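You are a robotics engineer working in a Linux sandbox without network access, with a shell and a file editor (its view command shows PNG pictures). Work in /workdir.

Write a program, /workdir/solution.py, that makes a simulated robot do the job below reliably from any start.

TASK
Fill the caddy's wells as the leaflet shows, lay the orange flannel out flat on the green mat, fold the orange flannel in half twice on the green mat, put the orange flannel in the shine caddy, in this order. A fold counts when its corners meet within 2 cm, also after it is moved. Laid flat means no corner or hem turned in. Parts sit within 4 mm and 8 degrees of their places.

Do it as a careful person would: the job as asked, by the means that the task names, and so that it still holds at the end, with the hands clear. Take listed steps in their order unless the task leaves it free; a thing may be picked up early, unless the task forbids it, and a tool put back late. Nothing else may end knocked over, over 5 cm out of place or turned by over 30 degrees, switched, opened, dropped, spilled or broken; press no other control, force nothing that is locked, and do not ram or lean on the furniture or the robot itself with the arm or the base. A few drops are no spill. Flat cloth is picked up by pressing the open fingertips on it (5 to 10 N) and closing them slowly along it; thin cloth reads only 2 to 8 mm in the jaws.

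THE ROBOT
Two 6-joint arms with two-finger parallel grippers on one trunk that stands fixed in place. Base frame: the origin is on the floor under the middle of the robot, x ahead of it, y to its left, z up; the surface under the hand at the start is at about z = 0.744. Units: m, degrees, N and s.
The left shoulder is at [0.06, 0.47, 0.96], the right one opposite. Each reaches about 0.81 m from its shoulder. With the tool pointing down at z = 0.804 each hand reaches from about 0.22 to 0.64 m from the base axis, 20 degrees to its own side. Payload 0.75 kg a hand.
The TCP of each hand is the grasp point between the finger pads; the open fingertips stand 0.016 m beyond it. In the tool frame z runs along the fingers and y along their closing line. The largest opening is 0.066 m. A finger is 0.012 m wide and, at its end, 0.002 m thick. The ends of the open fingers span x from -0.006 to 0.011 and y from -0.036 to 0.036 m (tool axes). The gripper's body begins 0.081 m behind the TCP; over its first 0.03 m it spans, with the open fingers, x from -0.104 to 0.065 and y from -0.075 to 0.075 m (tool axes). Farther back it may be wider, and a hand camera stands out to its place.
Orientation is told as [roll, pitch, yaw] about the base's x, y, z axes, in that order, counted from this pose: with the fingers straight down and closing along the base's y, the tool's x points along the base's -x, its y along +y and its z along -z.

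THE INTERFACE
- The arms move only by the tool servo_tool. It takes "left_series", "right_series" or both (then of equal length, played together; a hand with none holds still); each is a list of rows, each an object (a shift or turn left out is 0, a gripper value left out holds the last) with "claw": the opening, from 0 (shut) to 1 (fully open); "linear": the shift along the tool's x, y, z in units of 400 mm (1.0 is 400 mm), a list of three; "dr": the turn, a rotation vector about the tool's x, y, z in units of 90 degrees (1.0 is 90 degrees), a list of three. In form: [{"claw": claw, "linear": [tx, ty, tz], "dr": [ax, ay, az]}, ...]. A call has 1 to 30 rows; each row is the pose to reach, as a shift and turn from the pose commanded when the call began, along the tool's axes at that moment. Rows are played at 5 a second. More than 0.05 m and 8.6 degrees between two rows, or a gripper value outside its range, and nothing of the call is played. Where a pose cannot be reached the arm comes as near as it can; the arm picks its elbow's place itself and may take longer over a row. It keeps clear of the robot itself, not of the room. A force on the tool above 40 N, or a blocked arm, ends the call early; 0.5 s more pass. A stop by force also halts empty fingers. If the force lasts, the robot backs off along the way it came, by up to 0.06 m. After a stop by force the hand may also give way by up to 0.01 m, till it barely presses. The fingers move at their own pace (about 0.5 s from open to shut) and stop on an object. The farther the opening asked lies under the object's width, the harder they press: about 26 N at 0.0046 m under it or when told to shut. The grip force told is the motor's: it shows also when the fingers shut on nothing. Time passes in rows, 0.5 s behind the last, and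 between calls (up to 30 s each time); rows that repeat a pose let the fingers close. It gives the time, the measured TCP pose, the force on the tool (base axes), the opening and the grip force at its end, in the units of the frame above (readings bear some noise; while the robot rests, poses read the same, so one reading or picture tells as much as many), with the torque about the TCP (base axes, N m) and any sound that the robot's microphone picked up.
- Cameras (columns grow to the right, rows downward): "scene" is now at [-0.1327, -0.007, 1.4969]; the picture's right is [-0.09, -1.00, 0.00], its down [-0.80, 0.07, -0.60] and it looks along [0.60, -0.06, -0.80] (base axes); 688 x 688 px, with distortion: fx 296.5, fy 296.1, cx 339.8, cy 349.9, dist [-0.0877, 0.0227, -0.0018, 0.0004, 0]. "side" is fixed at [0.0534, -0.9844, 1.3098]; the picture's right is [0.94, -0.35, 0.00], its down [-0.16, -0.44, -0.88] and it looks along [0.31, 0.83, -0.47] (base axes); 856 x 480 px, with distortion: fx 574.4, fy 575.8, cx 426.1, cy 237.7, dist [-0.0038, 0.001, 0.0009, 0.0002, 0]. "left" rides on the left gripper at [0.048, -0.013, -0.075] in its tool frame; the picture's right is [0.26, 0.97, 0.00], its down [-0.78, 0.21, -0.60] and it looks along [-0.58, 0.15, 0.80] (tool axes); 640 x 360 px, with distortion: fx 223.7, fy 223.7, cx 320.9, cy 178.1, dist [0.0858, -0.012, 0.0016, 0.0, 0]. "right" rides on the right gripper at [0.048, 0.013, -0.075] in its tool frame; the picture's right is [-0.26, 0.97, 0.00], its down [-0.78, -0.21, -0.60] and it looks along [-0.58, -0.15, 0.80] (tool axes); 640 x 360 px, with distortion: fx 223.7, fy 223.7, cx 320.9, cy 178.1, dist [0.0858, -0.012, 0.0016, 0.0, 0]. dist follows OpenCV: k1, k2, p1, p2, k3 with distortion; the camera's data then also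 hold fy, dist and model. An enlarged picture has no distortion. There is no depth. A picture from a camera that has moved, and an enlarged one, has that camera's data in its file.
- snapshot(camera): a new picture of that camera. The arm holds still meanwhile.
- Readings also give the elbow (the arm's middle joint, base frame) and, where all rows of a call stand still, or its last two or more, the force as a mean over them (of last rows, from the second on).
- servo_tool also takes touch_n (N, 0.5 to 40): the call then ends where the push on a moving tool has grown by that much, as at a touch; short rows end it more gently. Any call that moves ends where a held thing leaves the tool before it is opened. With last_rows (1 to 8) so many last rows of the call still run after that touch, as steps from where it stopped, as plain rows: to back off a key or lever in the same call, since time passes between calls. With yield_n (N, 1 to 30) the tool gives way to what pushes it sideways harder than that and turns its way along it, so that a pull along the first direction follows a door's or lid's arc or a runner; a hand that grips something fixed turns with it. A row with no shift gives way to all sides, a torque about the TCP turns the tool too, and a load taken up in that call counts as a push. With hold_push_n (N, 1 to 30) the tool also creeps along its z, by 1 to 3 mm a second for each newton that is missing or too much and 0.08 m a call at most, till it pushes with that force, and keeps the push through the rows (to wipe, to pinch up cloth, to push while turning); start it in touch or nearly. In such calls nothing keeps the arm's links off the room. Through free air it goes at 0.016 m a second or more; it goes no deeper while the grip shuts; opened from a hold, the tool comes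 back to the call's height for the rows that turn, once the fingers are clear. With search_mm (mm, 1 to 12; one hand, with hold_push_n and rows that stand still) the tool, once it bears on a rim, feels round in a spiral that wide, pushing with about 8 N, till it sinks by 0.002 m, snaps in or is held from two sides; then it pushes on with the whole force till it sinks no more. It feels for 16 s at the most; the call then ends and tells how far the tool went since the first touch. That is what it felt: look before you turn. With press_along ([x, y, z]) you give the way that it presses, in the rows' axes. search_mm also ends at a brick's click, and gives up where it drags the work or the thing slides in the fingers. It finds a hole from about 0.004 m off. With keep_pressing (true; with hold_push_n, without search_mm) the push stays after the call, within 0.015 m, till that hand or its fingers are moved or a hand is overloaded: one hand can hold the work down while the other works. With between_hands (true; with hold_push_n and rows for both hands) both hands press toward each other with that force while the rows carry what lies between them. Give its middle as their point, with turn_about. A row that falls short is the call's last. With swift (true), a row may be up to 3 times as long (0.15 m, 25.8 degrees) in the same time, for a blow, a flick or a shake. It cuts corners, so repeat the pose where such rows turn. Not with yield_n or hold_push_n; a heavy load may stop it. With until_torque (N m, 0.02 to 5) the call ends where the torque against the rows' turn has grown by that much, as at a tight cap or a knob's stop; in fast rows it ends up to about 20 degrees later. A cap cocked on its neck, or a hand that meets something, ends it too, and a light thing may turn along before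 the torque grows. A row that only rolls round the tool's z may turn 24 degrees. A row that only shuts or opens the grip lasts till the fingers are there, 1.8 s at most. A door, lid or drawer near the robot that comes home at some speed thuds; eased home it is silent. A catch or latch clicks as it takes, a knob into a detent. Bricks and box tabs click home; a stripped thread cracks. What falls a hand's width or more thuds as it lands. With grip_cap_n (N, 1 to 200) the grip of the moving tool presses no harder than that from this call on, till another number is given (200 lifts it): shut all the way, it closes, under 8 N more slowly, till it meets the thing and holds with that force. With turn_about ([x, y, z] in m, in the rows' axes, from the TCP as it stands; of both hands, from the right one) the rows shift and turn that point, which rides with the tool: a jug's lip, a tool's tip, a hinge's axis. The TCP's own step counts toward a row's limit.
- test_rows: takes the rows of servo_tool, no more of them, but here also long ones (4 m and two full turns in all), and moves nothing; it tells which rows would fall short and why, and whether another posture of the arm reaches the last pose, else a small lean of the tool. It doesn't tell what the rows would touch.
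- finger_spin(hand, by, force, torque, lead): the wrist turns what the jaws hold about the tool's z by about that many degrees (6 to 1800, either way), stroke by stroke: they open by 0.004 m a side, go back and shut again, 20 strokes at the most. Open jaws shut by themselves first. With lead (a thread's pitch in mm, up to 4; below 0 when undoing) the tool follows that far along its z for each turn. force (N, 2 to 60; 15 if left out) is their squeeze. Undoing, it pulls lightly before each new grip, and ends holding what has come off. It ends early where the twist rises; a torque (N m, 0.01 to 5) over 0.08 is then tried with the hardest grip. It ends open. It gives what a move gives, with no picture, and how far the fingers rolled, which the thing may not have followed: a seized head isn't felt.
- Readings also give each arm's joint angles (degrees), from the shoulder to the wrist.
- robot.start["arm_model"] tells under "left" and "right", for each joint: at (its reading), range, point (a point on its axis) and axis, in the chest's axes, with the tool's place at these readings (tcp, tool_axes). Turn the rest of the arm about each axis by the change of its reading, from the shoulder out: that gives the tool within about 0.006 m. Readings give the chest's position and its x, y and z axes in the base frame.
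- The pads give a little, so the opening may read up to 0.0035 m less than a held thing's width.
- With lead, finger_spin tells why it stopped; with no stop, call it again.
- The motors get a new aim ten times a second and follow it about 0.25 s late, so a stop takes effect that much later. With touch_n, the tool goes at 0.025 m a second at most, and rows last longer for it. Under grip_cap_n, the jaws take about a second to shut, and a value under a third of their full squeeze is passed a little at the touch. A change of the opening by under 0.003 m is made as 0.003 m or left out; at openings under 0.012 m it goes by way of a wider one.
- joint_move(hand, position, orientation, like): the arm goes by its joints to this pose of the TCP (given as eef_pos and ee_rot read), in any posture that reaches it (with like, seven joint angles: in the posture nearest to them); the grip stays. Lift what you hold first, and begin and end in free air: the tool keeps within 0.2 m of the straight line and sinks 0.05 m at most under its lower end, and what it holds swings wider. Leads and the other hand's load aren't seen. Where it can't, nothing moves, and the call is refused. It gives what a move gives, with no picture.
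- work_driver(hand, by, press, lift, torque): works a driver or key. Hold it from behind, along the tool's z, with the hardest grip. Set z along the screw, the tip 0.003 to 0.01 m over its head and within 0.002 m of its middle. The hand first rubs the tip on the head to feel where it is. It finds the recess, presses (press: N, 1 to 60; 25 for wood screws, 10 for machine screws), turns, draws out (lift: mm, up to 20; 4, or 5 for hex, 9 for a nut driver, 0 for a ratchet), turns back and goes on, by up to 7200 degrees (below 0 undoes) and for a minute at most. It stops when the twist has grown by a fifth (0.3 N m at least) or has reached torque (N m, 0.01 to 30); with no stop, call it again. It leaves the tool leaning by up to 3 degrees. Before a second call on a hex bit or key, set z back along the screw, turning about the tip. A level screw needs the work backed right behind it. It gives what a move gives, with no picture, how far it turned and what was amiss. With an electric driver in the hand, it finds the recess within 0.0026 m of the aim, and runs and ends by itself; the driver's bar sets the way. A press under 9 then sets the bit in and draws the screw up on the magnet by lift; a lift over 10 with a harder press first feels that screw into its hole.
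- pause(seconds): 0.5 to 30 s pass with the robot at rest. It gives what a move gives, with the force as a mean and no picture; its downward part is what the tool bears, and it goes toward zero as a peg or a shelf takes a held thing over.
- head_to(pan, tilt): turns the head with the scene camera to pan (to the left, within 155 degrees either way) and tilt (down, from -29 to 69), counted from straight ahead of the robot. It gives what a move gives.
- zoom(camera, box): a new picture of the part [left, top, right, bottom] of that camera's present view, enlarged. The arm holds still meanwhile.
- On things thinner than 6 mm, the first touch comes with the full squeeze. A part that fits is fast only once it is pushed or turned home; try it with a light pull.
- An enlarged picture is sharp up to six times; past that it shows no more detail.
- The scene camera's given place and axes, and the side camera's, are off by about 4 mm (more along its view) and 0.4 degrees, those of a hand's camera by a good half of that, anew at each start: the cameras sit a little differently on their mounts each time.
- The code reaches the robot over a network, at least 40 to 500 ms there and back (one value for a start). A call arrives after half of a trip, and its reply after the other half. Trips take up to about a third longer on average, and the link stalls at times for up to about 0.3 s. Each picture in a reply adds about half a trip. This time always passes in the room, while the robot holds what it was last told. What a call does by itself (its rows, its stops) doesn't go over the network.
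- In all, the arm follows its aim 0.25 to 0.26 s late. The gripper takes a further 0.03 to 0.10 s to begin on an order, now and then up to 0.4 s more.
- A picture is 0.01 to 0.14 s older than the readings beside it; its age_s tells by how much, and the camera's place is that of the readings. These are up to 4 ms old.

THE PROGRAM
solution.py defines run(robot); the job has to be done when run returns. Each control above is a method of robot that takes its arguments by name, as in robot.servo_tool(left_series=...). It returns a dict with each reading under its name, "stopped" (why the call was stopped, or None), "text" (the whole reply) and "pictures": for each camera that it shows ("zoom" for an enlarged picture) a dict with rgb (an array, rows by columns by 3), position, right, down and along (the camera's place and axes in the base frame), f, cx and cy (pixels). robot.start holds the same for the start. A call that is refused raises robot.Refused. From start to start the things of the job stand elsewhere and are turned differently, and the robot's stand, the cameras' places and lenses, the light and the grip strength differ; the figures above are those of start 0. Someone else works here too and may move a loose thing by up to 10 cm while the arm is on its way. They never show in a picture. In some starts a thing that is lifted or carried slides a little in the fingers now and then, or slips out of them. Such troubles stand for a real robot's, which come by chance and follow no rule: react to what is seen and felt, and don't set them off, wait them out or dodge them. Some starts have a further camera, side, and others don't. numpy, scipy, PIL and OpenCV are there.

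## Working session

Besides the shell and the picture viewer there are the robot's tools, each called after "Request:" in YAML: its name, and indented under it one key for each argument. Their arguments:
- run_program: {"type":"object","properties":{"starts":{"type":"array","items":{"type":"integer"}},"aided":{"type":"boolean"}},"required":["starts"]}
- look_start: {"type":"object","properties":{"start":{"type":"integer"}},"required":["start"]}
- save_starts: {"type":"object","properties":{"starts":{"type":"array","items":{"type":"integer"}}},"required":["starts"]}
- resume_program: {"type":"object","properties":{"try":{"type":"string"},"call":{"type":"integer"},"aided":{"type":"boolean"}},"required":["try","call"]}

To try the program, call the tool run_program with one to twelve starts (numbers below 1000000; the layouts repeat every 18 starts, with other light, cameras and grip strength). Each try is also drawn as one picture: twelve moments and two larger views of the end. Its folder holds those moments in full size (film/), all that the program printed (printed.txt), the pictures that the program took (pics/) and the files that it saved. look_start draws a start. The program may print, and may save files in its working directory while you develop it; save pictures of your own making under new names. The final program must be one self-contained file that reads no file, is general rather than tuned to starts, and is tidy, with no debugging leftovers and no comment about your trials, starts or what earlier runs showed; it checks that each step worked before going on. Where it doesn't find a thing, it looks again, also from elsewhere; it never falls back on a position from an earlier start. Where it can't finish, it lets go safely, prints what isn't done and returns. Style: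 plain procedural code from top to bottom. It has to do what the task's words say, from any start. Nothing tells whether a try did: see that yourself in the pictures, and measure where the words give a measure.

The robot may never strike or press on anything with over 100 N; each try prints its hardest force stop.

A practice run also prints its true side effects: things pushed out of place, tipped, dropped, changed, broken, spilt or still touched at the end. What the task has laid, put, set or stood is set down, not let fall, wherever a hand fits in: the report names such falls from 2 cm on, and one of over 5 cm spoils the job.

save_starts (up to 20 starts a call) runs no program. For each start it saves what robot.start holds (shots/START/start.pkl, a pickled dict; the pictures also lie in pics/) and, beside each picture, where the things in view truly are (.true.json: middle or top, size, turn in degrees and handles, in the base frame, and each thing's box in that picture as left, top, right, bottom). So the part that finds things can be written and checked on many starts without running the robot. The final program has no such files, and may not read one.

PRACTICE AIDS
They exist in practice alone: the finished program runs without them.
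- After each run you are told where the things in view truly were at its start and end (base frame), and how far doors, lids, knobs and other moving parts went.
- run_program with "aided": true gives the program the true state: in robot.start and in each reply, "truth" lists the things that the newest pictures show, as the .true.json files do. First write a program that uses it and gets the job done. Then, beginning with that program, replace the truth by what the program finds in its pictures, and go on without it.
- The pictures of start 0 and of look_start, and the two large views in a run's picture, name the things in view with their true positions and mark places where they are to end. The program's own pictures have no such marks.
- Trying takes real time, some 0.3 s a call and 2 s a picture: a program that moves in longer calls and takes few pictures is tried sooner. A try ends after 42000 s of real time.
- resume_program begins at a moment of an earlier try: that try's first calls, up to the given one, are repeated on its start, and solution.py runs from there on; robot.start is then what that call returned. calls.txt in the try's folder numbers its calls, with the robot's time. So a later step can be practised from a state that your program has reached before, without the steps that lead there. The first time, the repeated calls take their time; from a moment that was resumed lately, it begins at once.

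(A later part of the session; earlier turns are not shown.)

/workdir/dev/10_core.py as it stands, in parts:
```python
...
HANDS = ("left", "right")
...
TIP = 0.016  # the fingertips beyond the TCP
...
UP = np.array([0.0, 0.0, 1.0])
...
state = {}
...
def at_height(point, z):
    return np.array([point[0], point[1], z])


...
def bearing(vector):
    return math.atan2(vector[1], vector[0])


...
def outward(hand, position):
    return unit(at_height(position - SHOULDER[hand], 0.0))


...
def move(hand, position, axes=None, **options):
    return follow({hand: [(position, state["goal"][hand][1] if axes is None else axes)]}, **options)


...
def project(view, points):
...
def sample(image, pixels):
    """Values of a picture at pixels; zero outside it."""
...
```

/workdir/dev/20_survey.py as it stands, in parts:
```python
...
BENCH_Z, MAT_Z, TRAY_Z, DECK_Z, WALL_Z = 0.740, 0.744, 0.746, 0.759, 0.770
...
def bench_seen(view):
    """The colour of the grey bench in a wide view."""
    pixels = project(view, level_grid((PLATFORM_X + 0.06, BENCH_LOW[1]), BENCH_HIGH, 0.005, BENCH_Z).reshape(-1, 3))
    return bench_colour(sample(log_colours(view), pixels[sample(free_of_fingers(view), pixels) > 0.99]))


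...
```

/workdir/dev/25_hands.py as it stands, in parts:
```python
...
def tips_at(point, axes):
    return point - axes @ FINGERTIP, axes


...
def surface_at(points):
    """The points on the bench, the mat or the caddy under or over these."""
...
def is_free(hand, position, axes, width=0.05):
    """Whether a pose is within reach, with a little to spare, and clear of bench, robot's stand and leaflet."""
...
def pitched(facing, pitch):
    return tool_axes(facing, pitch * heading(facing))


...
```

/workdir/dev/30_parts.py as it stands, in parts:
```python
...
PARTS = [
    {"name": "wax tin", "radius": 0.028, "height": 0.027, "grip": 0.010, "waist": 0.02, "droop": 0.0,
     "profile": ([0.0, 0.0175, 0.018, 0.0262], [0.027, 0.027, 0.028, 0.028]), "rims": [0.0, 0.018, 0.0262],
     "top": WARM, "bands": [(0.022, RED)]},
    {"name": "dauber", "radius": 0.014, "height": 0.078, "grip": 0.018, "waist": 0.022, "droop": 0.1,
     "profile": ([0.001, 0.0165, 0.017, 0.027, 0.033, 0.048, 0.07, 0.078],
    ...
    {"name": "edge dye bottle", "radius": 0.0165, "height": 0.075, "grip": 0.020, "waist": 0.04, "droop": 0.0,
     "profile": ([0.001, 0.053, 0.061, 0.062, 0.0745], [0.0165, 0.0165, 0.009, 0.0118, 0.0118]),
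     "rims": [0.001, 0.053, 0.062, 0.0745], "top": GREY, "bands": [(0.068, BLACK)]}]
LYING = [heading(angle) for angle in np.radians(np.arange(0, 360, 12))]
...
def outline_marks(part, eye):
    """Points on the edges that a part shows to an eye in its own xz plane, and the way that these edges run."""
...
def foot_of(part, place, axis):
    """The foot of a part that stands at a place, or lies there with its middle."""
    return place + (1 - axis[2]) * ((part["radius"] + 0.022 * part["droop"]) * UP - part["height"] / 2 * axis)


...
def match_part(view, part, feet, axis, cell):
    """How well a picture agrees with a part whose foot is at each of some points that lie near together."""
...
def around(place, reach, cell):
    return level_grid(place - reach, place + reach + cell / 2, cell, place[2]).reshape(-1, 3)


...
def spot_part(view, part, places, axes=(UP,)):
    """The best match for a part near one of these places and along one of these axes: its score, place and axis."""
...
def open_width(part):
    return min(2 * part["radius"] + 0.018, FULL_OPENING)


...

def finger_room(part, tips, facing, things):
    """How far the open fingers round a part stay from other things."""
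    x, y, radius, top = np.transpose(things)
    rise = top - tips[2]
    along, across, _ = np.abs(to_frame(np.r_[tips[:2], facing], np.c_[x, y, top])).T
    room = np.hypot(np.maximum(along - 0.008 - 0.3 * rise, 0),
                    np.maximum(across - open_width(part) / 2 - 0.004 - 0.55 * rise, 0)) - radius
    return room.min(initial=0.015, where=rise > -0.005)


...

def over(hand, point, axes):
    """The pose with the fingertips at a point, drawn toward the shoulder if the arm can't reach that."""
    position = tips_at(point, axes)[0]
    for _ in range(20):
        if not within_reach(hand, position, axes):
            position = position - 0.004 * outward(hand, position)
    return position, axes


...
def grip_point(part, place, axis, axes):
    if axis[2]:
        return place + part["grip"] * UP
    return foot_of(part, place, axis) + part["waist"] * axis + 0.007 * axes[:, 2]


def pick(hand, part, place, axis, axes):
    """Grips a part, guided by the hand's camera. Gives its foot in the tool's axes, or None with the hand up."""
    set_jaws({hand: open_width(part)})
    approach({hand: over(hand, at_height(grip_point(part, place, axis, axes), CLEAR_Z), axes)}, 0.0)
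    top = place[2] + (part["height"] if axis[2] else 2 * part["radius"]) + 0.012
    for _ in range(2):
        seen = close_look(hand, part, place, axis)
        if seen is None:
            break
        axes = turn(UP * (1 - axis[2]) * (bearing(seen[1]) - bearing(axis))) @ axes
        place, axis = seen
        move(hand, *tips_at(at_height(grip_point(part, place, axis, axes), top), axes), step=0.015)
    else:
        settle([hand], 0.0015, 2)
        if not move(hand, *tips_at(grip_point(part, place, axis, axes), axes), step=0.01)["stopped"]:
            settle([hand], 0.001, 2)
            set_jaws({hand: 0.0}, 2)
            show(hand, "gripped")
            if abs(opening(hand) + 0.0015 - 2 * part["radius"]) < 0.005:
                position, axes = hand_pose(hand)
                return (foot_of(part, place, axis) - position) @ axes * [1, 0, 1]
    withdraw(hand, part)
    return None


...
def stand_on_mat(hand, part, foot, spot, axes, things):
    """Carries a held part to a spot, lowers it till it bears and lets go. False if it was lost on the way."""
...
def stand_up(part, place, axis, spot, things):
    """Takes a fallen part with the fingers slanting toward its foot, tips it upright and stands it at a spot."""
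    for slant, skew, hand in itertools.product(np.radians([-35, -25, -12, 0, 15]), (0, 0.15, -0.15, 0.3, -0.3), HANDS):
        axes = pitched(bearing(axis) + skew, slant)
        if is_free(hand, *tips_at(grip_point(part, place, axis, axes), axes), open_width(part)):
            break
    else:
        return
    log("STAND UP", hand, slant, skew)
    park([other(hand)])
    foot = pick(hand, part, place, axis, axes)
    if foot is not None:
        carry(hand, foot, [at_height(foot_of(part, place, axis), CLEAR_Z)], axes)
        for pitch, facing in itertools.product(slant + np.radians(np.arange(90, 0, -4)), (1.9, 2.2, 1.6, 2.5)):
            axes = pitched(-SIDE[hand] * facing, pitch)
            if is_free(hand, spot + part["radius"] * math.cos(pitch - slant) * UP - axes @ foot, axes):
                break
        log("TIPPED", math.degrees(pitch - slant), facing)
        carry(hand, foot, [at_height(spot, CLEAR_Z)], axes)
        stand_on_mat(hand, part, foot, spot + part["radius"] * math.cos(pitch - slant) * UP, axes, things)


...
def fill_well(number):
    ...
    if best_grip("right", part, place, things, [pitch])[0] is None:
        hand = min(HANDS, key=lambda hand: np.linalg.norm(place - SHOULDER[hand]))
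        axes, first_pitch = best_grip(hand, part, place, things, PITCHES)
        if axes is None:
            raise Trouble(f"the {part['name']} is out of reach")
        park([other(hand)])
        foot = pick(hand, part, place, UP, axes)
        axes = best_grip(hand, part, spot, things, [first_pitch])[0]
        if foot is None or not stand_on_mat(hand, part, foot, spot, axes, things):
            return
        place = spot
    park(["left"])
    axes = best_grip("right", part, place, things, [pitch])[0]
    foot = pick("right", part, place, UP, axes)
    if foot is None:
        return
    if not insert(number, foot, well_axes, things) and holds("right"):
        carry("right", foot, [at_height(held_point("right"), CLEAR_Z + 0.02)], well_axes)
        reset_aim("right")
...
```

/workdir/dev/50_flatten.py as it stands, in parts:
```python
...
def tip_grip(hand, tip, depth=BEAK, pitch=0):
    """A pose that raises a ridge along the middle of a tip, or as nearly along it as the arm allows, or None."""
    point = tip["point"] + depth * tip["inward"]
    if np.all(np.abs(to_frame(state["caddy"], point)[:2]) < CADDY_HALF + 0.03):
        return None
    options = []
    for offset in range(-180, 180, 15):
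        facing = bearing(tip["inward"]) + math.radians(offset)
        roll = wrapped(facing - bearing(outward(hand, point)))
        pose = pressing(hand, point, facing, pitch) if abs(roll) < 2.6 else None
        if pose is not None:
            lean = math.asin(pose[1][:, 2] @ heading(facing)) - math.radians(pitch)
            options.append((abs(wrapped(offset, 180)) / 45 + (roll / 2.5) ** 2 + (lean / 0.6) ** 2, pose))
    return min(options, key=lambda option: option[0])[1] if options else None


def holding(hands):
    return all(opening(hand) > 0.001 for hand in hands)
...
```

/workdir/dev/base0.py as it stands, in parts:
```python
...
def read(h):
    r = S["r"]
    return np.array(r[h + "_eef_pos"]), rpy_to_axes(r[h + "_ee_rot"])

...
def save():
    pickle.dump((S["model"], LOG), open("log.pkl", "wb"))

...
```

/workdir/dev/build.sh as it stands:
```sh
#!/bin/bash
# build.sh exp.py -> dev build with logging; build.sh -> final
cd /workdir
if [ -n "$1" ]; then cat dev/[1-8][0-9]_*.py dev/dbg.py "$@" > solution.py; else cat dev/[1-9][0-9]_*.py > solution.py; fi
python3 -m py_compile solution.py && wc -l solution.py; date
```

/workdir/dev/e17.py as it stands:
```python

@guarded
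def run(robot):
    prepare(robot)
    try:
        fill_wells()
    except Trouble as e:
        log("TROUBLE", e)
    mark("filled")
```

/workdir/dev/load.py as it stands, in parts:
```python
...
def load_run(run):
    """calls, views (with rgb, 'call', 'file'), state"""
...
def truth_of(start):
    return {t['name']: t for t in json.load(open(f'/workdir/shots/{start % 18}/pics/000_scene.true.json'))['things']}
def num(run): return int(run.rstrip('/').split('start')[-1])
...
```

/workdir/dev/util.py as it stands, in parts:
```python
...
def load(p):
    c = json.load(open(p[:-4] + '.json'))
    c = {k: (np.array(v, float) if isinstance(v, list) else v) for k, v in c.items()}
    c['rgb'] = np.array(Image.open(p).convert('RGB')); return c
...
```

```bash
cd /workdir && cat dev/load.py dev/crops.py dev/t27.py | head -90
```

```text
import glob, pickle, json, os, sys
for _f in sorted(glob.glob('/workdir/dev/[1-8][0-9]_*.py')): exec(compile(open(_f).read(), _f, 'exec'))
from PIL import Image
np.set_printoptions(precision=4, suppress=True, linewidth=220)
def saveim(p, a): Image.fromarray(np.clip(a, 0, 255).astype(np.uint8)).save(p)
def load_run(run):
    """calls, views (with rgb, 'call', 'file'), state"""
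    calls, views, st = pickle.load(open(run + '/log.pkl', 'rb'))
    fs = [f for f in sorted(glob.glob(run + '/pics/*.png'), key=lambda f: int(os.path.basename(f).split('_')[0])) if not os.path.basename(f).startswith('000')]
    out = []; fs = fs[len(fs) - len(views):]
    for (k, v), f in zip(views, fs):
        v = dict(v); v['rgb'] = np.array(Image.open(f).convert('RGB')); v['call'] = k; v['file'] = f; v.pop('colours', None); out.append(v)
    assert len(fs) == len(views), (len(fs), len(views))
    return calls, out, st
def truth_of(start):
    return {t['name']: t for t in json.load(open(f'/workdir/shots/{start % 18}/pics/000_scene.true.json'))['things']}
def num(run): return int(run.rstrip('/').split('start')[-1])
def tool_view(v):
    return placed(v, v['mount'][0], v['mount'][1])
def replay_aims(calls):
    """commanded pose per hand after each call (valid while no stops)"""
    aim={}; out=[]
    for name,args,rep in calls:
        if name=='joint_move':
            aim[args['hand']]=(np.array(args['position']),Rotation.from_euler('xyz',args['orientation'],degrees=True).as_matrix()@FINGERS_DOWN)
        if name=='servo_tool':
            for h in HANDS:
                if h+'_series' in args and h in aim:
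                    r=args[h+'_series'][-1]; p,R=aim[h]
                    aim[h]=(p+R@np.array(r.get('linear',[0,0,0]))*.4, R@turn(np.array(r.get('dr',[0,0,0]))*math.pi/2))
                    if rep['stopped'] or 'hold_push_n' in args: aim.pop(h)
        out.append(dict(aim))
    return out
def rep_pose(rep,h):
    return np.array(rep[h+'_eef_pos']),Rotation.from_euler('xyz',rep[h+'_ee_rot'],degrees=True).as_matrix()@FINGERS_DOWN
def jac(h,q):
    p,R=pose_of(h,q); J=np.zeros((6,6))
    for i in range(6):
        p2,R2=pose_of(h,q+np.eye(6)[i]*1e-5); J[:3,i]=(p2-p)/1e-5; J[3:,i]=turn_between(R,R2)/1e-5
    return J
exec(open('/workdir/dev/load.py').read())
from PIL import ImageDraw
# crops of each part in every view: crops.py kind name runs...
kind, name = sys.argv[1], sys.argv[2]
tiles=[]
for run in sys.argv[3:]:
    calls, views, st = load_run(run); state.update(st)
    t0=truth_of(num(run)); off=np.r_[st['mat'][:2]-t0['green mat']['top'][:2],0]
    last=None
    for v in views:
        if (kind=='hand')!=('hand' in v) or (kind!='hand' and 'dist' in v and np.any(v['dist'])): continue
        for nm in name.split(','):
            t=v['truth'].get(nm) or t0[nm]; c=np.array(t['centre'])+off
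            d=np.linalg.norm(c-v['position'])
            if kind=='hand' and d>0.23: continue
            p=project(v,c); r=v['f']*0.055/d
            h,w=v['rgb'].shape[:2]
            if not(0<p[0]<w and 0<p[1]<h): continue
            key=(nm,tuple(np.round(p/6)),round(r/3))
            if kind!='hand' and any(k==(run,nm,tuple(np.round(c,2))) for k,_ in tiles): continue
            if key==last: continue
            last=key
            im=Image.fromarray(v['rgb']).crop([int(a) for a in (p[0]-r,p[1]-r,p[0]+r,p[1]+r)]).resize((160,160),Image.BICUBIC)
            ImageDraw.Draw(im).text((2,0),'%d:%d %s'%(num(run),v['call'],v.get('hand','')[:1]),fill=(255,255,0))
            tiles.append(((run,nm,tuple(np.round(c,2))),im))
cols=10; W=Image.new('RGB',(160*cols,160*(-(-len(tiles)//cols))))
for i,(k,im) in enumerate(tiles): W.paste(im,(160*(i%cols),160*(i//cols)))
W.save('/workdir/pics/m.png'); print(len(tiles))
exec(open('/workdir/dev/load.py').read())
import time
def log(*a): pass
tiles=[]
for run in sorted(glob.glob('runs/0[23][7890]_start*')):
    calls, views, st = load_run(run); state.update(st); last=None
    t0=truth_of(num(run)); off=np.r_[st['mat'][:2]-t0['green mat']['top'][:2],0]
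    for v in views:
        if 'dist' in v and np.any(v['dist']) and 'hand' not in v: state['bench']=bench_seen(v); continue
        for part in PARTS:
            t=v['truth'].get(part['name'])
            if not t or not 60<t['tilt']<120 or t['centre'][2]<.5: continue
            c=np.array(t['centre'])+off; p=project(v,c); h,w=v['rgb'].shape[:2]; d=np.linalg.norm(c-v['position'])
            if not(20<p[0]<w-20 and 20<p[1]<h-20) or ('hand' in v and d>.25): continue
            key=(run,part['name'],tuple(np.round(c,2)),tuple(np.round(p/10)))
            if key in [k for k,_ in tiles]: continue
            if 'hand' in v: state['bench']=bench_seen(v)
            sc,pl,ax=spot_part(v,part,surface_at(around(c,0.02,0.003)),LYING)
            print(len(tiles),run,v['call'],v.get('hand'),part['name'],'%.2f'%sc,np.round(1000*(pl-c)[:2]),ax[:2],t['tilt'])
            r=v['f']*0.06/d; im=v['rgb'].copy()
            f=foot_of(part,pl,ax); a,b=project(v,np.array([f,f+part['height']*ax])).astype(int)
            cv2.circle(im,tuple(map(int,a)),2,(255,0,0),-1); cv2.circle(im,tuple(map(int,b)),2,(0,255,0),-1)
```

```bash
cd /workdir && python3 dev/crops.py hand "edge dye bottle" runs/031_start12 && cp pics/m.png pics/m1.png && python3 dev/crops.py zoom "edge dye bottle" runs/031_start12 && python3 - <<'E'
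from PIL import Image
a=Image.open('/workdir/pics/m1.png'); b=Image.open('/workdir/pics/m.png')
W=Image.new('RGB',(1600,a.height+b.height)); W.paste(a,(0,0)); W.paste(b,(0,a.height)); W.save('/workdir/pics/m.png'); print(W.size)
E
```

```text
18
6
(1600, 480)
```

View /workdir/pics/m.png

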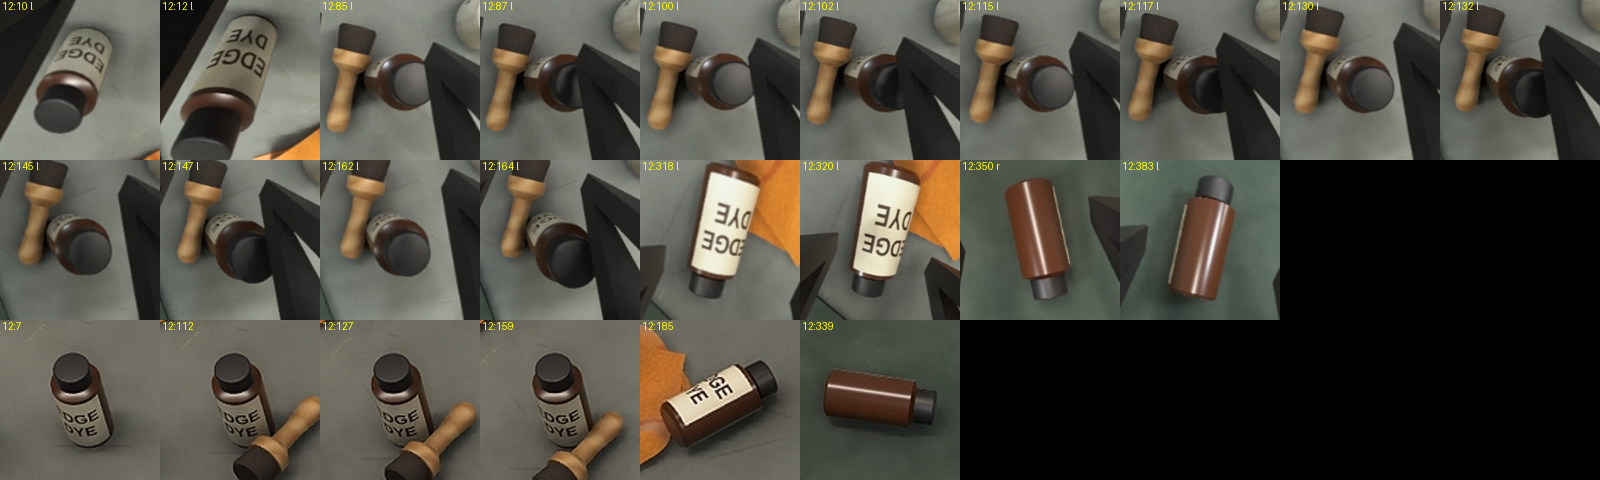

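```bash
cd /workdir && grep -n "def bench_seen" -A14 dev/20_survey.py; cat > dev/t31.py <<'E'
exec(open('/workdir/dev/load.py').read())
def log(*a): pass
_col=coloured
for run in sys.argv[1:]:
    calls, views, st = load_run(run); state.update(st); done=set()
    t0=truth_of(num(run)); off=np.r_[st['mat'][:2]-t0['green mat']['top'][:2],0]
    for v in views:
        if 'dist' in v and np.any(v['dist']) and 'hand' not in v: state['bench']=bench_seen(v); continue
        for part in PARTS:
            t=v['truth'].get(part['name'])
            if not t or not 60<t['tilt']<120 or t['centre'][2]<.5: continue
            c=np.array(t['centre'])+off; p=project(v,c); h,w=v['rgb'].shape[:2]; d=np.linalg.norm(c-v['position'])
            if not(20<p[0]<w-20 and 20<p[1]<h-20) or ('hand' in v and d>.25): continue
            key=(part['name'],tuple(np.round(c,2)),tuple(np.round(p/30)))
            if key in done: continue
            done.add(key)
            if 'hand' in v: state['bench']=bench_seen(v)
            coloured=_col
            sc,pl,ax=spot_part(v,part,surface_at(around(c,0.02,0.003)),LYING)
            vals=[]
            def coloured(view,points,colour):
                vals.append(np.round((np.log(sample(view["rgb"], project(view, points)) + 6.0) - state["bench"]) @ colour[0],1)[0]); return np.ones(len(points))
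            e=match_part(v,part,foot_of(part,pl[None],ax),ax,0.0005)
            print(v['call'],v.get('hand'),part['name'],'%.2f edge %.2f'%(sc,e[0]),np.round(1000*(pl-c)[:2]),vals)
E
python3 dev/t31.py runs/031_start12 runs/031_start5
```

```text
41:def bench_seen(view):
42-    """The colour of the grey bench in a wide view."""
43-    pixels = project(view, level_grid((PLATFORM_X + 0.06, BENCH_LOW[1]), BENCH_HIGH, 0.005, BENCH_Z).reshape(-1, 3))
44-    return bench_colour(sample(log_colours(view), pixels[sample(free_of_fingers(view), pixels) > 0.99]))
45-
46-
47-def spot_mat(view):
48-    """The rough frame of the mat: a dark green square of the right size, whose near edge may be hidden."""
49-    cell = 0.003
50-    grid = level_grid(BENCH_LOW, BENCH_HIGH, cell, MAT_Z)
51-    colours = sample(log_colours(view), project(view, grid))
52-    tint = colours - bench_colour(colours)
53-    green = tint[..., 1] - (tint[..., 0] + tint[..., 2]) / 2
54-    for patch in patches(opened((tint.mean(-1) < -0.25) & (green > 0.045), 5), 0.05 / cell ** 2):
55-        points = grid[patch]
82 None dauber 0.74 edge 0.74 [ 0. -1.] [array([-2.9, -2.9, -3.1, -3.6, -4.3]), array([0.7, 0.6, 0.6, 0.6, 0.6])]
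85 left dauber 0.75 edge 0.75 [-2. -4.] [array([-3.4, -3.1, -2.9, -3.2, -3.5]), array([0.7, 0.7, 0.6, 0.5, 0.6])]
185 None edge dye bottle 0.50 edge 0.50 [2. 0.] [array([-3.5, -2.6, -2.2, -3.2, -4.7])]
239 None cream jar 0.75 edge 0.76 [ 1. -1.] [array([-4.5, -2.9, -2.1, -1.7, -3.4]), array([0.9, 1.4, 1.4, 1.4, 1.3])]
243 left cream jar 0.75 edge 0.75 [-3. -2.] [array([-2. , -0.3, -0.4, -2. , -2.6]), array([2.5, 2.5, 2.5, 2.1, 1.9])]
245 left cream jar 0.79 edge 0.79 [-3. -2.] [array([-2.9, -2.5, -1.5, -2.8, -2.7]), array([2.4, 2.3, 2.3, 2.1, 1.9])]
318 left edge dye bottle 0.59 edge 0.59 [-1. -2.] [array([-3.6, -3.3, -2.3, -1.3, -3.2])]
339 None edge dye bottle 0.50 edge 0.50 [1. 0.] [array([-3. , -1.2, -1.4, -3.4, -4.9])]
350 right edge dye bottle 0.52 edge 0.51 [-2. -0.] [array([-2.1, -1.5,  0.1,  0.6, -1.6])]
383 left edge dye bottle 0.53 edge 0.53 [-2.  0.] [array([-2.3, -1.5, -0.2,  0.2, -1.4])]
80 None dauber 0.70 edge 0.70 [0. 1.] [array([-3.4, -2.7, -2.2, -2.3, -2.4]), array([0.6, 0.6, 0.5, 0.6, 0.6])]
83 left dauber 0.78 edge 0.78 [-1. -1.] [array([-1.1, -0.9, -1.1, -1.4, -2.2]), array([0.6, 0.6, 0.6, 0.7, 0.8])]
```

```bash
cd /workdir && cat > dev/t32.py <<'E'
exec(open('/workdir/dev/load.py').read())
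from PIL import ImageDraw
def log(*a): pass
run='runs/031_start12'; calls, views, st = load_run(run); state.update(st); tiles=[]
t0=truth_of(num(run)); off=np.r_[st['mat'][:2]-t0['green mat']['top'][:2],0]; part=PARTS[3]
for v in views:
    if v['call'] not in (185,318,339,350): continue
    c=np.array(v['truth'][part['name']]['centre'])+off
    state['bench']=bench_seen(v)
    sc,pl,ax=spot_part(v,part,surface_at(around(c,0.02,0.003)),LYING)
    feet=foot_of(part,pl[None],ax); eyes=v['position']-feet; toward=eyes-np.outer(eyes@ax,ax); spans=np.linalg.norm(toward,axis=1,keepdims=True)
    frames=np.stack([toward/spans,np.cross(ax,toward/spans),0*toward+ax],1)
    pts,_=outline_marks(part,np.array([spans.mean(),0,eyes.mean(0)@ax])); px=project(v,(feet[:,None]+pts@frames)[0])
    p=project(v,c); r=v['f']*0.05/np.linalg.norm(c-v['position']); box=[int(a) for a in (p[0]-r,p[1]-r,p[0]+r,p[1]+r)]
    im=Image.fromarray(v['rgb']).crop(box).resize((400,400),Image.BICUBIC); d=ImageDraw.Draw(im); s=400/(box[2]-box[0])
    for q in px: x,y=(q+.5-box[:2])*s; d.ellipse([x-1,y-1,x+1,y+1],fill=(0,255,255))
    tiles.append(im)
W=Image.new('RGB',(1600,400))
for i,t in enumerate(tiles): W.paste(t,(400*i,0))
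W.save('pics/m.png')
E
python3 dev/t32.py
```

```text
(no output)
```

View /workdir/pics/m.png

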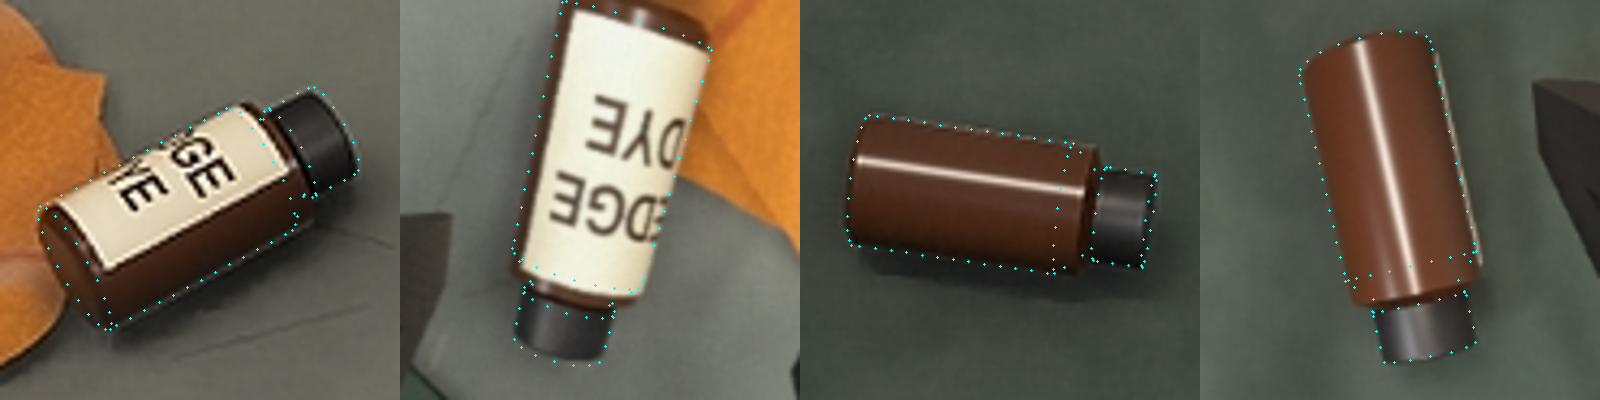

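```bash
cd /workdir && cat dev/t30.py; python3 dev/t30.py 2>&1 | tail -8; python3 - <<'E'
import re
p='/workdir/dev/30_parts.py'; s=open(p).read()
s=s.replace('''"profile": ([0.001, 0.053, 0.061, 0.062, 0.0745], [0.0165, 0.0165, 0.009, 0.0118, 0.0118]),
     "rims": [0.001, 0.053, 0.062, 0.0745]''','''"profile": ([0.001, 0.003, 0.057, 0.061, 0.0615, 0.074], [0.0155, 0.0165, 0.0165, 0.0145, 0.0112, 0.0112]),
     "rims": [0.001, 0.061, 0.074]''')
open(p,'w').write(s)
E
python3 dev/t31.py runs/031_start12 | grep bottle;  python3 dev/t30.py 2>&1 | tail -8
```

```text
exec(open('/workdir/dev/load.py').read())
def log(*a): pass
res={}
for run in ('028_start24','028_start14','028_start35','028_start12'):
    calls, views, st = load_run('runs/'+run); state.update(st); done=set()
    t0=truth_of(num(run)); off=np.r_[st['mat'][:2]-t0['green mat']['top'][:2],0]
    for v in views:
        wide='dist' in v and np.any(v['dist'])
        if wide: state['bench']=bench_seen(v)
        if wide and 'hand' not in v: continue
        for part in PARTS:
            t=v['truth'].get(part['name'])
            if not t or t['tilt']>5: continue
            c=np.array(t['centre'])+off; p=project(v,c); h,w=v['rgb'].shape[:2]; d=np.linalg.norm(c-v['position'])
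            if not(40<p[0]<w-40 and 40<p[1]<h-40) or ('hand' in v and (d>.22 or np.linalg.norm((v['tool'][0]-c)[:2])>.03 or v['opening']<2*part['radius']+.005)): continue
            key=(part['name'],tuple(np.round(c,2)),tuple(np.round(p/20)))
            if key in done: continue
            done.add(key); foot=at_height(c,c[2]-part['height']/2)
            sc,pl,ax=spot_part(v,part,around(foot,0.012,0.003))
            res.setdefault((part['name'],'hand' if 'hand' in v else 'well' if c[1]<state['mat'][1]-.2 else 'scene'),[]).append(sc)
for k in sorted(res): print(k,np.round(sorted(res[k]),2))
('dauber', 'scene') [0.62 0.64 0.7  0.74 0.74 0.77 0.77 0.77]
('dauber', 'well') [0.59 0.74 0.75 0.76 0.76 0.77]
('edge dye bottle', 'hand') [0.66 0.68 0.71 0.71 0.72 0.73 0.73 0.75 0.76 0.76 0.76 0.77 0.78]
('edge dye bottle', 'scene') [0.68 0.69 0.72 0.72 0.74 0.76 0.76]
('edge dye bottle', 'well') [0.66 0.67 0.68]
('wax tin', 'hand') [0.86 0.86 0.87 0.88 0.9  0.9  0.91 0.91 0.91 0.91 0.91 0.91 0.92 0.94 0.94 0.95]
('wax tin', 'scene') [0.7  0.71 0.81 0.83]
('wax tin', 'well') [0.49 0.49 0.84 0.85 0.86 0.87 0.87]
185 None edge dye bottle 0.62 edge 0.62 [1. 1.] [array([-3.3, -2.3, -1.9, -3.6, -4.8])]
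318 left edge dye bottle 0.72 edge 0.72 [-3.  0.] [array([-3.5, -3.1, -2.2, -1.4, -3.1])]
339 None edge dye bottle 0.50 edge 0.50 [-7.  1.] [array([-1.4, -1.8, -4. , -5.9, -3.8])]
350 right edge dye bottle 0.75 edge 0.76 [-2. -0.] [array([-2. , -1.5,  0.1,  0.7, -1.4])]
383 left edge dye bottle 0.69 edge 0.68 [-2.  0.] [array([-2.3, -1.4, -0.2,  0.2, -1.2])]
('dauber', 'scene') [0.62 0.64 0.7  0.74 0.74 0.77 0.77 0.77]
('dauber', 'well') [0.59 0.74 0.75 0.76 0.76 0.77]
('edge dye bottle', 'hand') [0.57 0.6  0.65 0.66 0.67 0.69 0.7  0.71 0.71 0.72 0.72 0.72 0.73]
('edge dye bottle', 'scene') [0.64 0.65 0.68 0.69 0.69 0.7  0.71]
('edge dye bottle', 'well') [0.64 0.66 0.73]
('wax tin', 'hand') [0.86 0.86 0.87 0.88 0.9  0.9  0.91 0.91 0.91 0.91 0.91 0.91 0.92 0.94 0.94 0.95]
('wax tin', 'scene') [0.7  0.71 0.81 0.83]
('wax tin', 'well') [0.49 0.49 0.84 0.85 0.86 0.87 0.87]
```

```bash
cd /workdir && cat > dev/t33.py <<'E'
exec(open('/workdir/dev/load.py').read())
def log(*a): pass
part=PARTS[3]; cases=[]
for run in ('028_start24','028_start14','028_start35','031_start12'):
    calls, views, st = load_run('runs/'+run); state.update(st); done=set()
    t0=truth_of(num(run)); off=np.r_[st['mat'][:2]-t0['green mat']['top'][:2],0]
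    for v in views:
        wide='dist' in v and np.any(v['dist'])
        if wide: state['bench']=bench_seen(v)
        if wide and 'hand' not in v: continue
        t=v['truth'].get(part['name'])
        if not t or 5<t['tilt']<80 or t['centre'][2]<.5: continue
        c=np.array(t['centre'])+off; p=project(v,c); h,w=v['rgb'].shape[:2]; d=np.linalg.norm(c-v['position'])
        if not(40<p[0]<w-40 and 40<p[1]<h-40) or ('hand' in v and (d>.25 or t['tilt']<5 and (np.linalg.norm((v['tool'][0]-c)[:2])>.03 or v['opening']<2*part['radius']+.005))): continue
        key=(tuple(np.round(c,2)),tuple(np.round(p/40)))
        if key in done: continue
        done.add(key)
        if t['tilt']<5: sc,pl,ax=spot_part(v,part,around(at_height(c,c[2]-part['height']/2),0.012,0.003))
        else: sc,pl,ax=spot_part(v,part,surface_at(around(c,0.02,0.003)),LYING)
        cases.append((v,dict(state),pl,ax))
def ev():
    r=[]
    for v,st,pl,ax in cases:
        state.update(st); r.append((ax[2],spot_part(v,part,around(pl,0.003,0.003),[ax])[0]))
    r=np.array(r); return 'up %.3f %.3f lying %.3f %.3f'%(r[r[:,0]>0,1].mean(),r[r[:,0]>0,1].min(),r[r[:,0]==0,1].mean(),r[r[:,0]==0,1].min())
for cap in (.0112,.0116):
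  for top in (.0735,.0745):
    for sh,rims in (((.057,.061,.0145),[.061]),((.056,.061,.0135),[.0615]),((.057,.061,.0145),[.058]),((.057,.061,.0145),[]),((.055,.061,.012),[.0615])):
        part['profile']=([.001,.003,sh[0],sh[1],.0615,top],[.016,.0165,.0165,sh[2],cap,cap]); part['rims']=[.001]+rims+[top]
        print(cap,top,sh,rims,ev())
E
python3 dev/t33.py
```

```text
0.0112 0.0735 (0.057, 0.061, 0.0145) [0.061] up 0.681 0.579 lying 0.634 0.507
0.0112 0.0735 (0.056, 0.061, 0.0135) [0.0615] up 0.751 0.641 lying 0.676 0.519
0.0112 0.0735 (0.057, 0.061, 0.0145) [0.058] up 0.735 0.657 lying 0.656 0.517
0.0112 0.0735 (0.057, 0.061, 0.0145) [] up 0.751 0.625 lying 0.692 0.572
0.0112 0.0735 (0.055, 0.061, 0.012) [0.0615] up 0.751 0.658 lying 0.647 0.523
0.0112 0.0745 (0.057, 0.061, 0.0145) [0.061] up 0.684 0.588 lying 0.668 0.522
0.0112 0.0745 (0.056, 0.061, 0.0135) [0.0615] up 0.762 0.673 lying 0.689 0.538
0.0112 0.0745 (0.057, 0.061, 0.0145) [0.058] up 0.743 0.681 lying 0.663 0.541
0.0112 0.0745 (0.057, 0.061, 0.0145) [] up 0.756 0.644 lying 0.708 0.590
0.0112 0.0745 (0.055, 0.061, 0.012) [0.0615] up 0.761 0.670 lying 0.674 0.542
0.0116 0.0735 (0.057, 0.061, 0.0145) [0.061] up 0.691 0.587 lying 0.645 0.521
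0.0116 0.0735 (0.056, 0.061, 0.0135) [0.0615] up 0.765 0.635 lying 0.681 0.514
0.0116 0.0735 (0.057, 0.061, 0.0145) [0.058] up 0.742 0.657 lying 0.662 0.517
0.0116 0.0735 (0.057, 0.061, 0.0145) [] up 0.761 0.640 lying 0.702 0.568
0.0116 0.0735 (0.055, 0.061, 0.012) [0.0615] up 0.764 0.657 lying 0.642 0.519
0.0116 0.0745 (0.057, 0.061, 0.0145) [0.061] up 0.691 0.597 lying 0.679 0.541
0.0116 0.0745 (0.056, 0.061, 0.0135) [0.0615] up 0.767 0.649 lying 0.697 0.533
0.0116 0.0745 (0.057, 0.061, 0.0145) [0.058] up 0.747 0.676 lying 0.670 0.545
0.0116 0.0745 (0.057, 0.061, 0.0145) [] up 0.762 0.641 lying 0.719 0.594
0.0116 0.0745 (0.055, 0.061, 0.012) [0.0615] up 0.765 0.665 lying 0.668 0.535
```

```bash
cd /workdir && python3 - <<'E'
p='/workdir/dev/30_parts.py'; s=open(p).read()
def rep(a,b):
    global s
    assert s.count(a)==1,(s.count(a),a); s=s.replace(a,b)
rep('''[0.0155, 0.0165, 0.0165, 0.0145, 0.0112, 0.0112]),
     "rims": [0.001, 0.061, 0.074]''','''[0.016, 0.0165, 0.0165, 0.0145, 0.0116, 0.0116]),
     "rims": [0.001, 0.0745]''')
rep('0.0615, 0.074], [','0.0615, 0.0745], [')
a=s.index('def finger_room'); b=s.index('def over(')
s=s[:a]+'''def hand_room(pose, width, things):
    """How far the hand, open this wide, stays from things: upright cylinders, each as x, y, radius and top."""
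    x, y, radius, top = np.transpose(things)
    points = np.stack([np.c_[x, y, np.maximum(top - drop, BENCH_Z)] for drop in (0.0, 0.02, 0.04)])
    along, across, deep = np.moveaxis((points - pose[0]) @ pose[1], -1, 0)
    rise = TIP - deep
    front, back = (np.where(rise < start, 0.008 + 0.3 * rise, size) for start, size in ((0.09, 0.13), (0.07, 0.07)))
    room = np.hypot(np.maximum(np.maximum(-along - front, along - back), 0),
                    np.maximum(np.abs(across) - np.minimum(width / 2 + 0.004 + 0.55 * rise, 0.08), 0)) - radius
    return room.min(initial=0.015, where=rise > -0.005)


def best_grip(hand, part, place, things, pitches):
    """The tool axes and pitch that leave the fingers round a standing part most room, the wrist turned little."""
    natural, tips, width = bearing(outward(hand, place)), place + part["grip"] * UP, open_width(part)
    options = sorted((0.002 * abs(roll) + 0.012 * abs(pitch)
                      - hand_room(tips_at(tips, pitched(natural + roll, pitch)), width, things), natural + roll, pitch)
                     for roll in np.radians(np.arange(-120, 121, 10)) for pitch in pitches)
    for _, facing, pitch in options:
        if is_free(hand, *tips_at(tips, pitched(facing, pitch)), width):
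            return pitched(facing, pitch), pitch
    return None, None


'''+s[b:]
rep('''    for slant, skew, hand in itertools.product(np.radians([-35, -25, -12, 0, 15]), (0, 0.15, -0.15, 0.3, -0.3), HANDS):
        axes = pitched(bearing(axis) + skew, slant)
        if is_free(hand, *tips_at(grip_point(part, place, axis, axes), axes), open_width(part)):
            break
    else:
        return
''','''    options = []
    for slant, skew, hand in itertools.product(np.radians([-35, -25, -12, 0, 15]), (0, 0.15, -0.15, 0.3, -0.3), HANDS):
        axes = pitched(bearing(axis) + skew, slant)
        pose = tips_at(grip_point(part, place, axis, axes), axes)
        if is_free(hand, *pose, open_width(part)):
            options.append((slant + abs(skew) - 60 * min(hand_room(pose, open_width(part), things), 0.004),
                            slant, skew, hand))
    if not options:
        return
    _, slant, skew, hand = min(options)
    axes = pitched(bearing(axis) + skew, slant)
''')
rep('''        move(hand, *tips_at(at_height(grip_point(part, place, axis, axes), top), axes), step=0.015)
    else:''','''        if move(hand, *tips_at(at_height(grip_point(part, place, axis, axes), top), axes), step=0.015)["stopped"]:
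            break
    else:''')
rep('''        if foot is None or not stand_on_mat(hand, part, foot, spot, axes, things):
            return
        place = spot''','''        if foot is None or not stand_on_mat(hand, part, foot, spot, axes, things):
            return
        place = spot''')
open(p,'w').write(s)
E
python3 -m py_compile dev/30_parts.py; dev/build.sh dev/_cache.py dev/e17.py
```

```text
1882 solution.py
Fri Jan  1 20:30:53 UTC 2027
```

Request:
run_program:
  starts: [22,1,9,16]
  aided: true

```text
start 22: the program ran to its end; ended at 314 s after 228 calls; force stops 0; side effects: none; picture: runs/032_start22/film.png
truly, at the start (base frame, m): wax tin middle [0.343, 0.172, 0.753], turned 34.0 degrees; dauber middle [0.35, 0.304, 0.779], turned 171.0 degrees; cream jar middle [0.47, 0.357, 0.764], turned -118.0 degrees; edge dye bottle middle [0.453, 0.156, 0.777], turned -59.0 degrees; orange flannel middle [0.635, 0.193, 0.757], its own corners [[0.657, 0.172, 0.741], [0.649, 0.104, 0.758], [0.65, 0.091, 0.761], [0.579, 0.271, 0.741]], 29% lying open; green mat top [0.495, -0.135, 0.744], turned -90.0 degrees; caddy top [0.525, -0.46, 0.746], turned -90.0 degrees; steel shank middle [0.43, 0.473, 0.76], turned 0.0 degrees; heel dowel middle [0.522, 0.475, 0.769], turned 0.0 degrees; heel dowel middle [0.567, 0.475, 0.769], turned 0.0 degrees; rubber top piece middle [0.394, 0.535, 0.762], turned 0.0 degrees; cork filler middle [0.497, 0.536, 0.76], turned 0.0 degrees
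truly, at the end (base frame, m): wax tin middle [0.381, -0.377, 0.759], turned -18.0 degrees; dauber middle [0.38, -0.44, 0.785], turned 29.0 degrees; cream jar middle [0.38, -0.497, 0.77], turned 70.0 degrees; edge dye bottle middle [0.38, -0.555, 0.783], turned 156.0 degrees; orange flannel middle [0.635, 0.193, 0.757], its own corners [[0.657, 0.172, 0.741], [0.649, 0.104, 0.758], [0.65, 0.091, 0.761], [0.579, 0.271, 0.741]], 29% lying open; green mat top [0.495, -0.135, 0.744], turned -90.0 degrees; caddy top [0.524, -0.46, 0.746], turned -90.0 degrees; dark heel lift middle [0.394, 0.623, 0.761], turned 0.0 degrees; rubber top piece middle [0.394, 0.535, 0.762], turned 0.0 degrees; steel shank middle [0.43, 0.473, 0.76], turned 0.0 degrees; dark heel lift middle [0.494, 0.623, 0.761], turned 0.0 degrees; leather sole middle [0.495, 0.723, 0.768], turned 0.0 degrees; cork filler middle [0.497, 0.536, 0.76], turned 0.0 degrees; parts board middle [0.495, 0.615, 0.756], turned -90.0 degrees; shine caddy middle [0.484, -0.46, 0.756], turned -90.0 degrees; heel dowel middle [0.522, 0.475, 0.769], turned 0.0 degrees

start 1: the program ran to its end; ended at 289 s after 198 calls; force stops 0; side effects: none; picture: runs/032_start1/film.png
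truly, at the start (base frame, m): wax tin middle [0.344, 0.299, 0.753], turned -88.0 degrees; dauber middle [0.312, 0.089, 0.779], turned -42.0 degrees; cream jar middle [0.4, 0.086, 0.764], turned -93.0 degrees; edge dye bottle middle [0.374, 0.156, 0.777], turned -101.0 degrees; orange flannel middle [0.636, 0.19, 0.753], its own corners [[0.668, 0.173, 0.741], [0.637, 0.086, 0.741], [0.622, 0.079, 0.749], [0.544, 0.26, 0.741]], 37% lying open; green mat top [0.495, -0.135, 0.744], turned -90.0 degrees; caddy top [0.525, -0.46, 0.746], turned -90.0 degrees; shine caddy middle [0.485, -0.46, 0.756], turned -90.0 degrees; leaflet middle [0.767, -0.334, 0.873], turned -96.0 degrees
truly, at the end (base frame, m): wax tin middle [0.383, -0.376, 0.759], turned -153.0 degrees; dauber middle [0.381, -0.439, 0.785], turned -167.0 degrees; cream jar middle [0.38, -0.496, 0.77], turned 121.0 degrees; edge dye bottle middle [0.38, -0.555, 0.783], turned 126.0 degrees; orange flannel middle [0.636, 0.19, 0.753], its own corners [[0.668, 0.173, 0.741], [0.637, 0.086, 0.741], [0.622, 0.079, 0.749], [0.544, 0.26, 0.741]], 37% lying open; green mat top [0.495, -0.135, 0.744], turned -90.0 degrees; caddy top [0.525, -0.46, 0.746], turned -90.0 degrees; dark heel lift middle [0.394, 0.623, 0.761], turned 0.0 degrees; rubber top piece middle [0.394, 0.535, 0.762], turned 0.0 degrees; steel shank middle [0.43, 0.473, 0.76], turned 0.0 degrees; dark heel lift middle [0.494, 0.623, 0.761], turned 0.0 degrees; leather sole middle [0.495, 0.723, 0.768], turned 0.0 degrees; cork filler middle [0.497, 0.536, 0.76], turned 0.0 degrees; parts board middle [0.495, 0.615, 0.756], turned -90.0 degrees; shine caddy middle [0.485, -0.46, 0.756], turned -90.0 degrees; heel dowel middle [0.523, 0.475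, 0.769], turned 0.0 degrees

start 9: the program ran to its end; ended at 329 s after 224 calls; force stops 0; side effects: none; picture: runs/032_start9/film.png
truly, at the start (base frame, m): wax tin middle [0.348, 0.399, 0.753], turned 103.0 degrees; dauber middle [0.3, 0.301, 0.779], turned 110.0 degrees; cream jar middle [0.374, 0.479, 0.764], turned -29.0 degrees; edge dye bottle middle [0.424, 0.316, 0.777], turned 65.0 degrees; orange flannel middle [0.589, 0.411, 0.756], its own corners [[0.614, 0.402, 0.741], [0.597, 0.319, 0.741], [0.643, 0.329, 0.742], [0.491, 0.436, 0.741]], 34% lying open; green mat top [0.445, 0.065, 0.744], turned -90.0 degrees; caddy top [0.475, -0.26, 0.746], turned -90.0 degrees; shine caddy middle [0.435, -0.26, 0.756], turned -90.0 degrees; steel shank middle [0.38, 0.673, 0.76], turned 0.0 degrees; heel dowel middle [0.473, 0.675, 0.769], turned 0.0 degrees; heel dowel middle [0.518, 0.675, 0.769], turned 0.0 degrees; rubber top piece middle [0.344, 0.735, 0.762], turned 0.0 degrees
truly, at the end (base frame, m): wax tin middle [0.333, -0.178, 0.759], turned 12.0 degrees; dauber middle [0.331, -0.241, 0.785], turned 96.0 degrees; cream jar middle [0.331, -0.297, 0.77], turned -90.0 degrees; edge dye bottle middle [0.332, -0.355, 0.783], turned 49.0 degrees; orange flannel middle [0.589, 0.411, 0.756], its own corners [[0.614, 0.402, 0.741], [0.597, 0.319, 0.741], [0.643, 0.329, 0.742], [0.491, 0.436, 0.741]], 34% lying open; green mat top [0.445, 0.065, 0.744], turned -90.0 degrees; caddy top [0.475, -0.26, 0.746], turned -90.0 degrees; steel shank middle [0.38, 0.673, 0.76], turned 0.0 degrees; rubber top piece middle [0.344, 0.735, 0.762], turned 0.0 degrees; heel dowel middle [0.473, 0.675, 0.769], turned 0.0 degrees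; cork filler middle [0.447, 0.736, 0.76], turned 0.0 degrees; dark heel lift middle [0.344, 0.823, 0.761], turned 0.0 degrees; toe half middle [0.478, -0.698, 0.761], turned 0.0 degrees; heel dowel middle [0.518, 0.675, 0.769], turned 0.0 degrees; toe half middle [0.477, -0.782, 0.761], turned 0.0 degrees; dark heel lift middle [0.444, 0.823, 0.761], turned 0.0 degrees

start 16: the program ran to its end; ended at 341 s after 219 calls; force stops 0; side effects: none; picture: runs/032_start16/film.png
truly, at the start (base frame, m): wax tin middle [0.326, 0.432, 0.753], turned -46.0 degrees; dauber middle [0.463, 0.463, 0.779], turned -102.0 degrees; cream jar middle [0.451, 0.294, 0.764], turned 157.0 degrees; edge dye bottle middle [0.341, 0.328, 0.777], turned 33.0 degrees; orange flannel middle [0.623, 0.375, 0.757], its own corners [[0.663, 0.368, 0.741], [0.658, 0.281, 0.741], [0.696, 0.303, 0.743], [0.518, 0.397, 0.741]], 30% lying open; green mat top [0.495, 0.015, 0.744], turned -90.0 degrees; caddy top [0.525, -0.31, 0.746], turned -90.0 degrees; steel shank middle [0.43, 0.623, 0.76], turned 0.0 degrees; shine caddy middle [0.485, -0.31, 0.756], turned -90.0 degrees
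truly, at the end (base frame, m): wax tin middle [0.382, -0.223, 0.759], turned -124.0 degrees; dauber middle [0.383, -0.286, 0.785], turned -147.0 degrees; cream jar middle [0.381, -0.341, 0.77], turned 119.0 degrees; edge dye bottle middle [0.38, -0.399, 0.783], turned 26.0 degrees; orange flannel middle [0.623, 0.375, 0.757], its own corners [[0.663, 0.368, 0.741], [0.658, 0.281, 0.741], [0.696, 0.303, 0.743], [0.518, 0.397, 0.741]], 30% lying open; green mat top [0.495, 0.015, 0.744], turned -90.0 degrees; caddy top [0.525, -0.307, 0.746], turned -91.0 degrees; rubber top piece middle [0.394, 0.685, 0.762], turned 0.0 degrees; steel shank middle [0.43, 0.623, 0.76], turned 0.0 degrees; dark heel lift middle [0.394, 0.773, 0.761], turned 0.0 degrees; cork filler middle [0.497, 0.686, 0.76], turned 0.0 degrees; heel dowel middle [0.523, 0.625, 0.769], turned 0.0 degrees; dark heel lift middle [0.494, 0.773, 0.761], turned 0.0 degrees; toe half middle [0.528, -0.748, 0.761], turned 0.0 degrees; parts board middle [0.495, 0.765, 0.756], turned -90.0 degrees; heel dowel middle [0.568, 0.625, 0.769], turned 0.0 degrees
```

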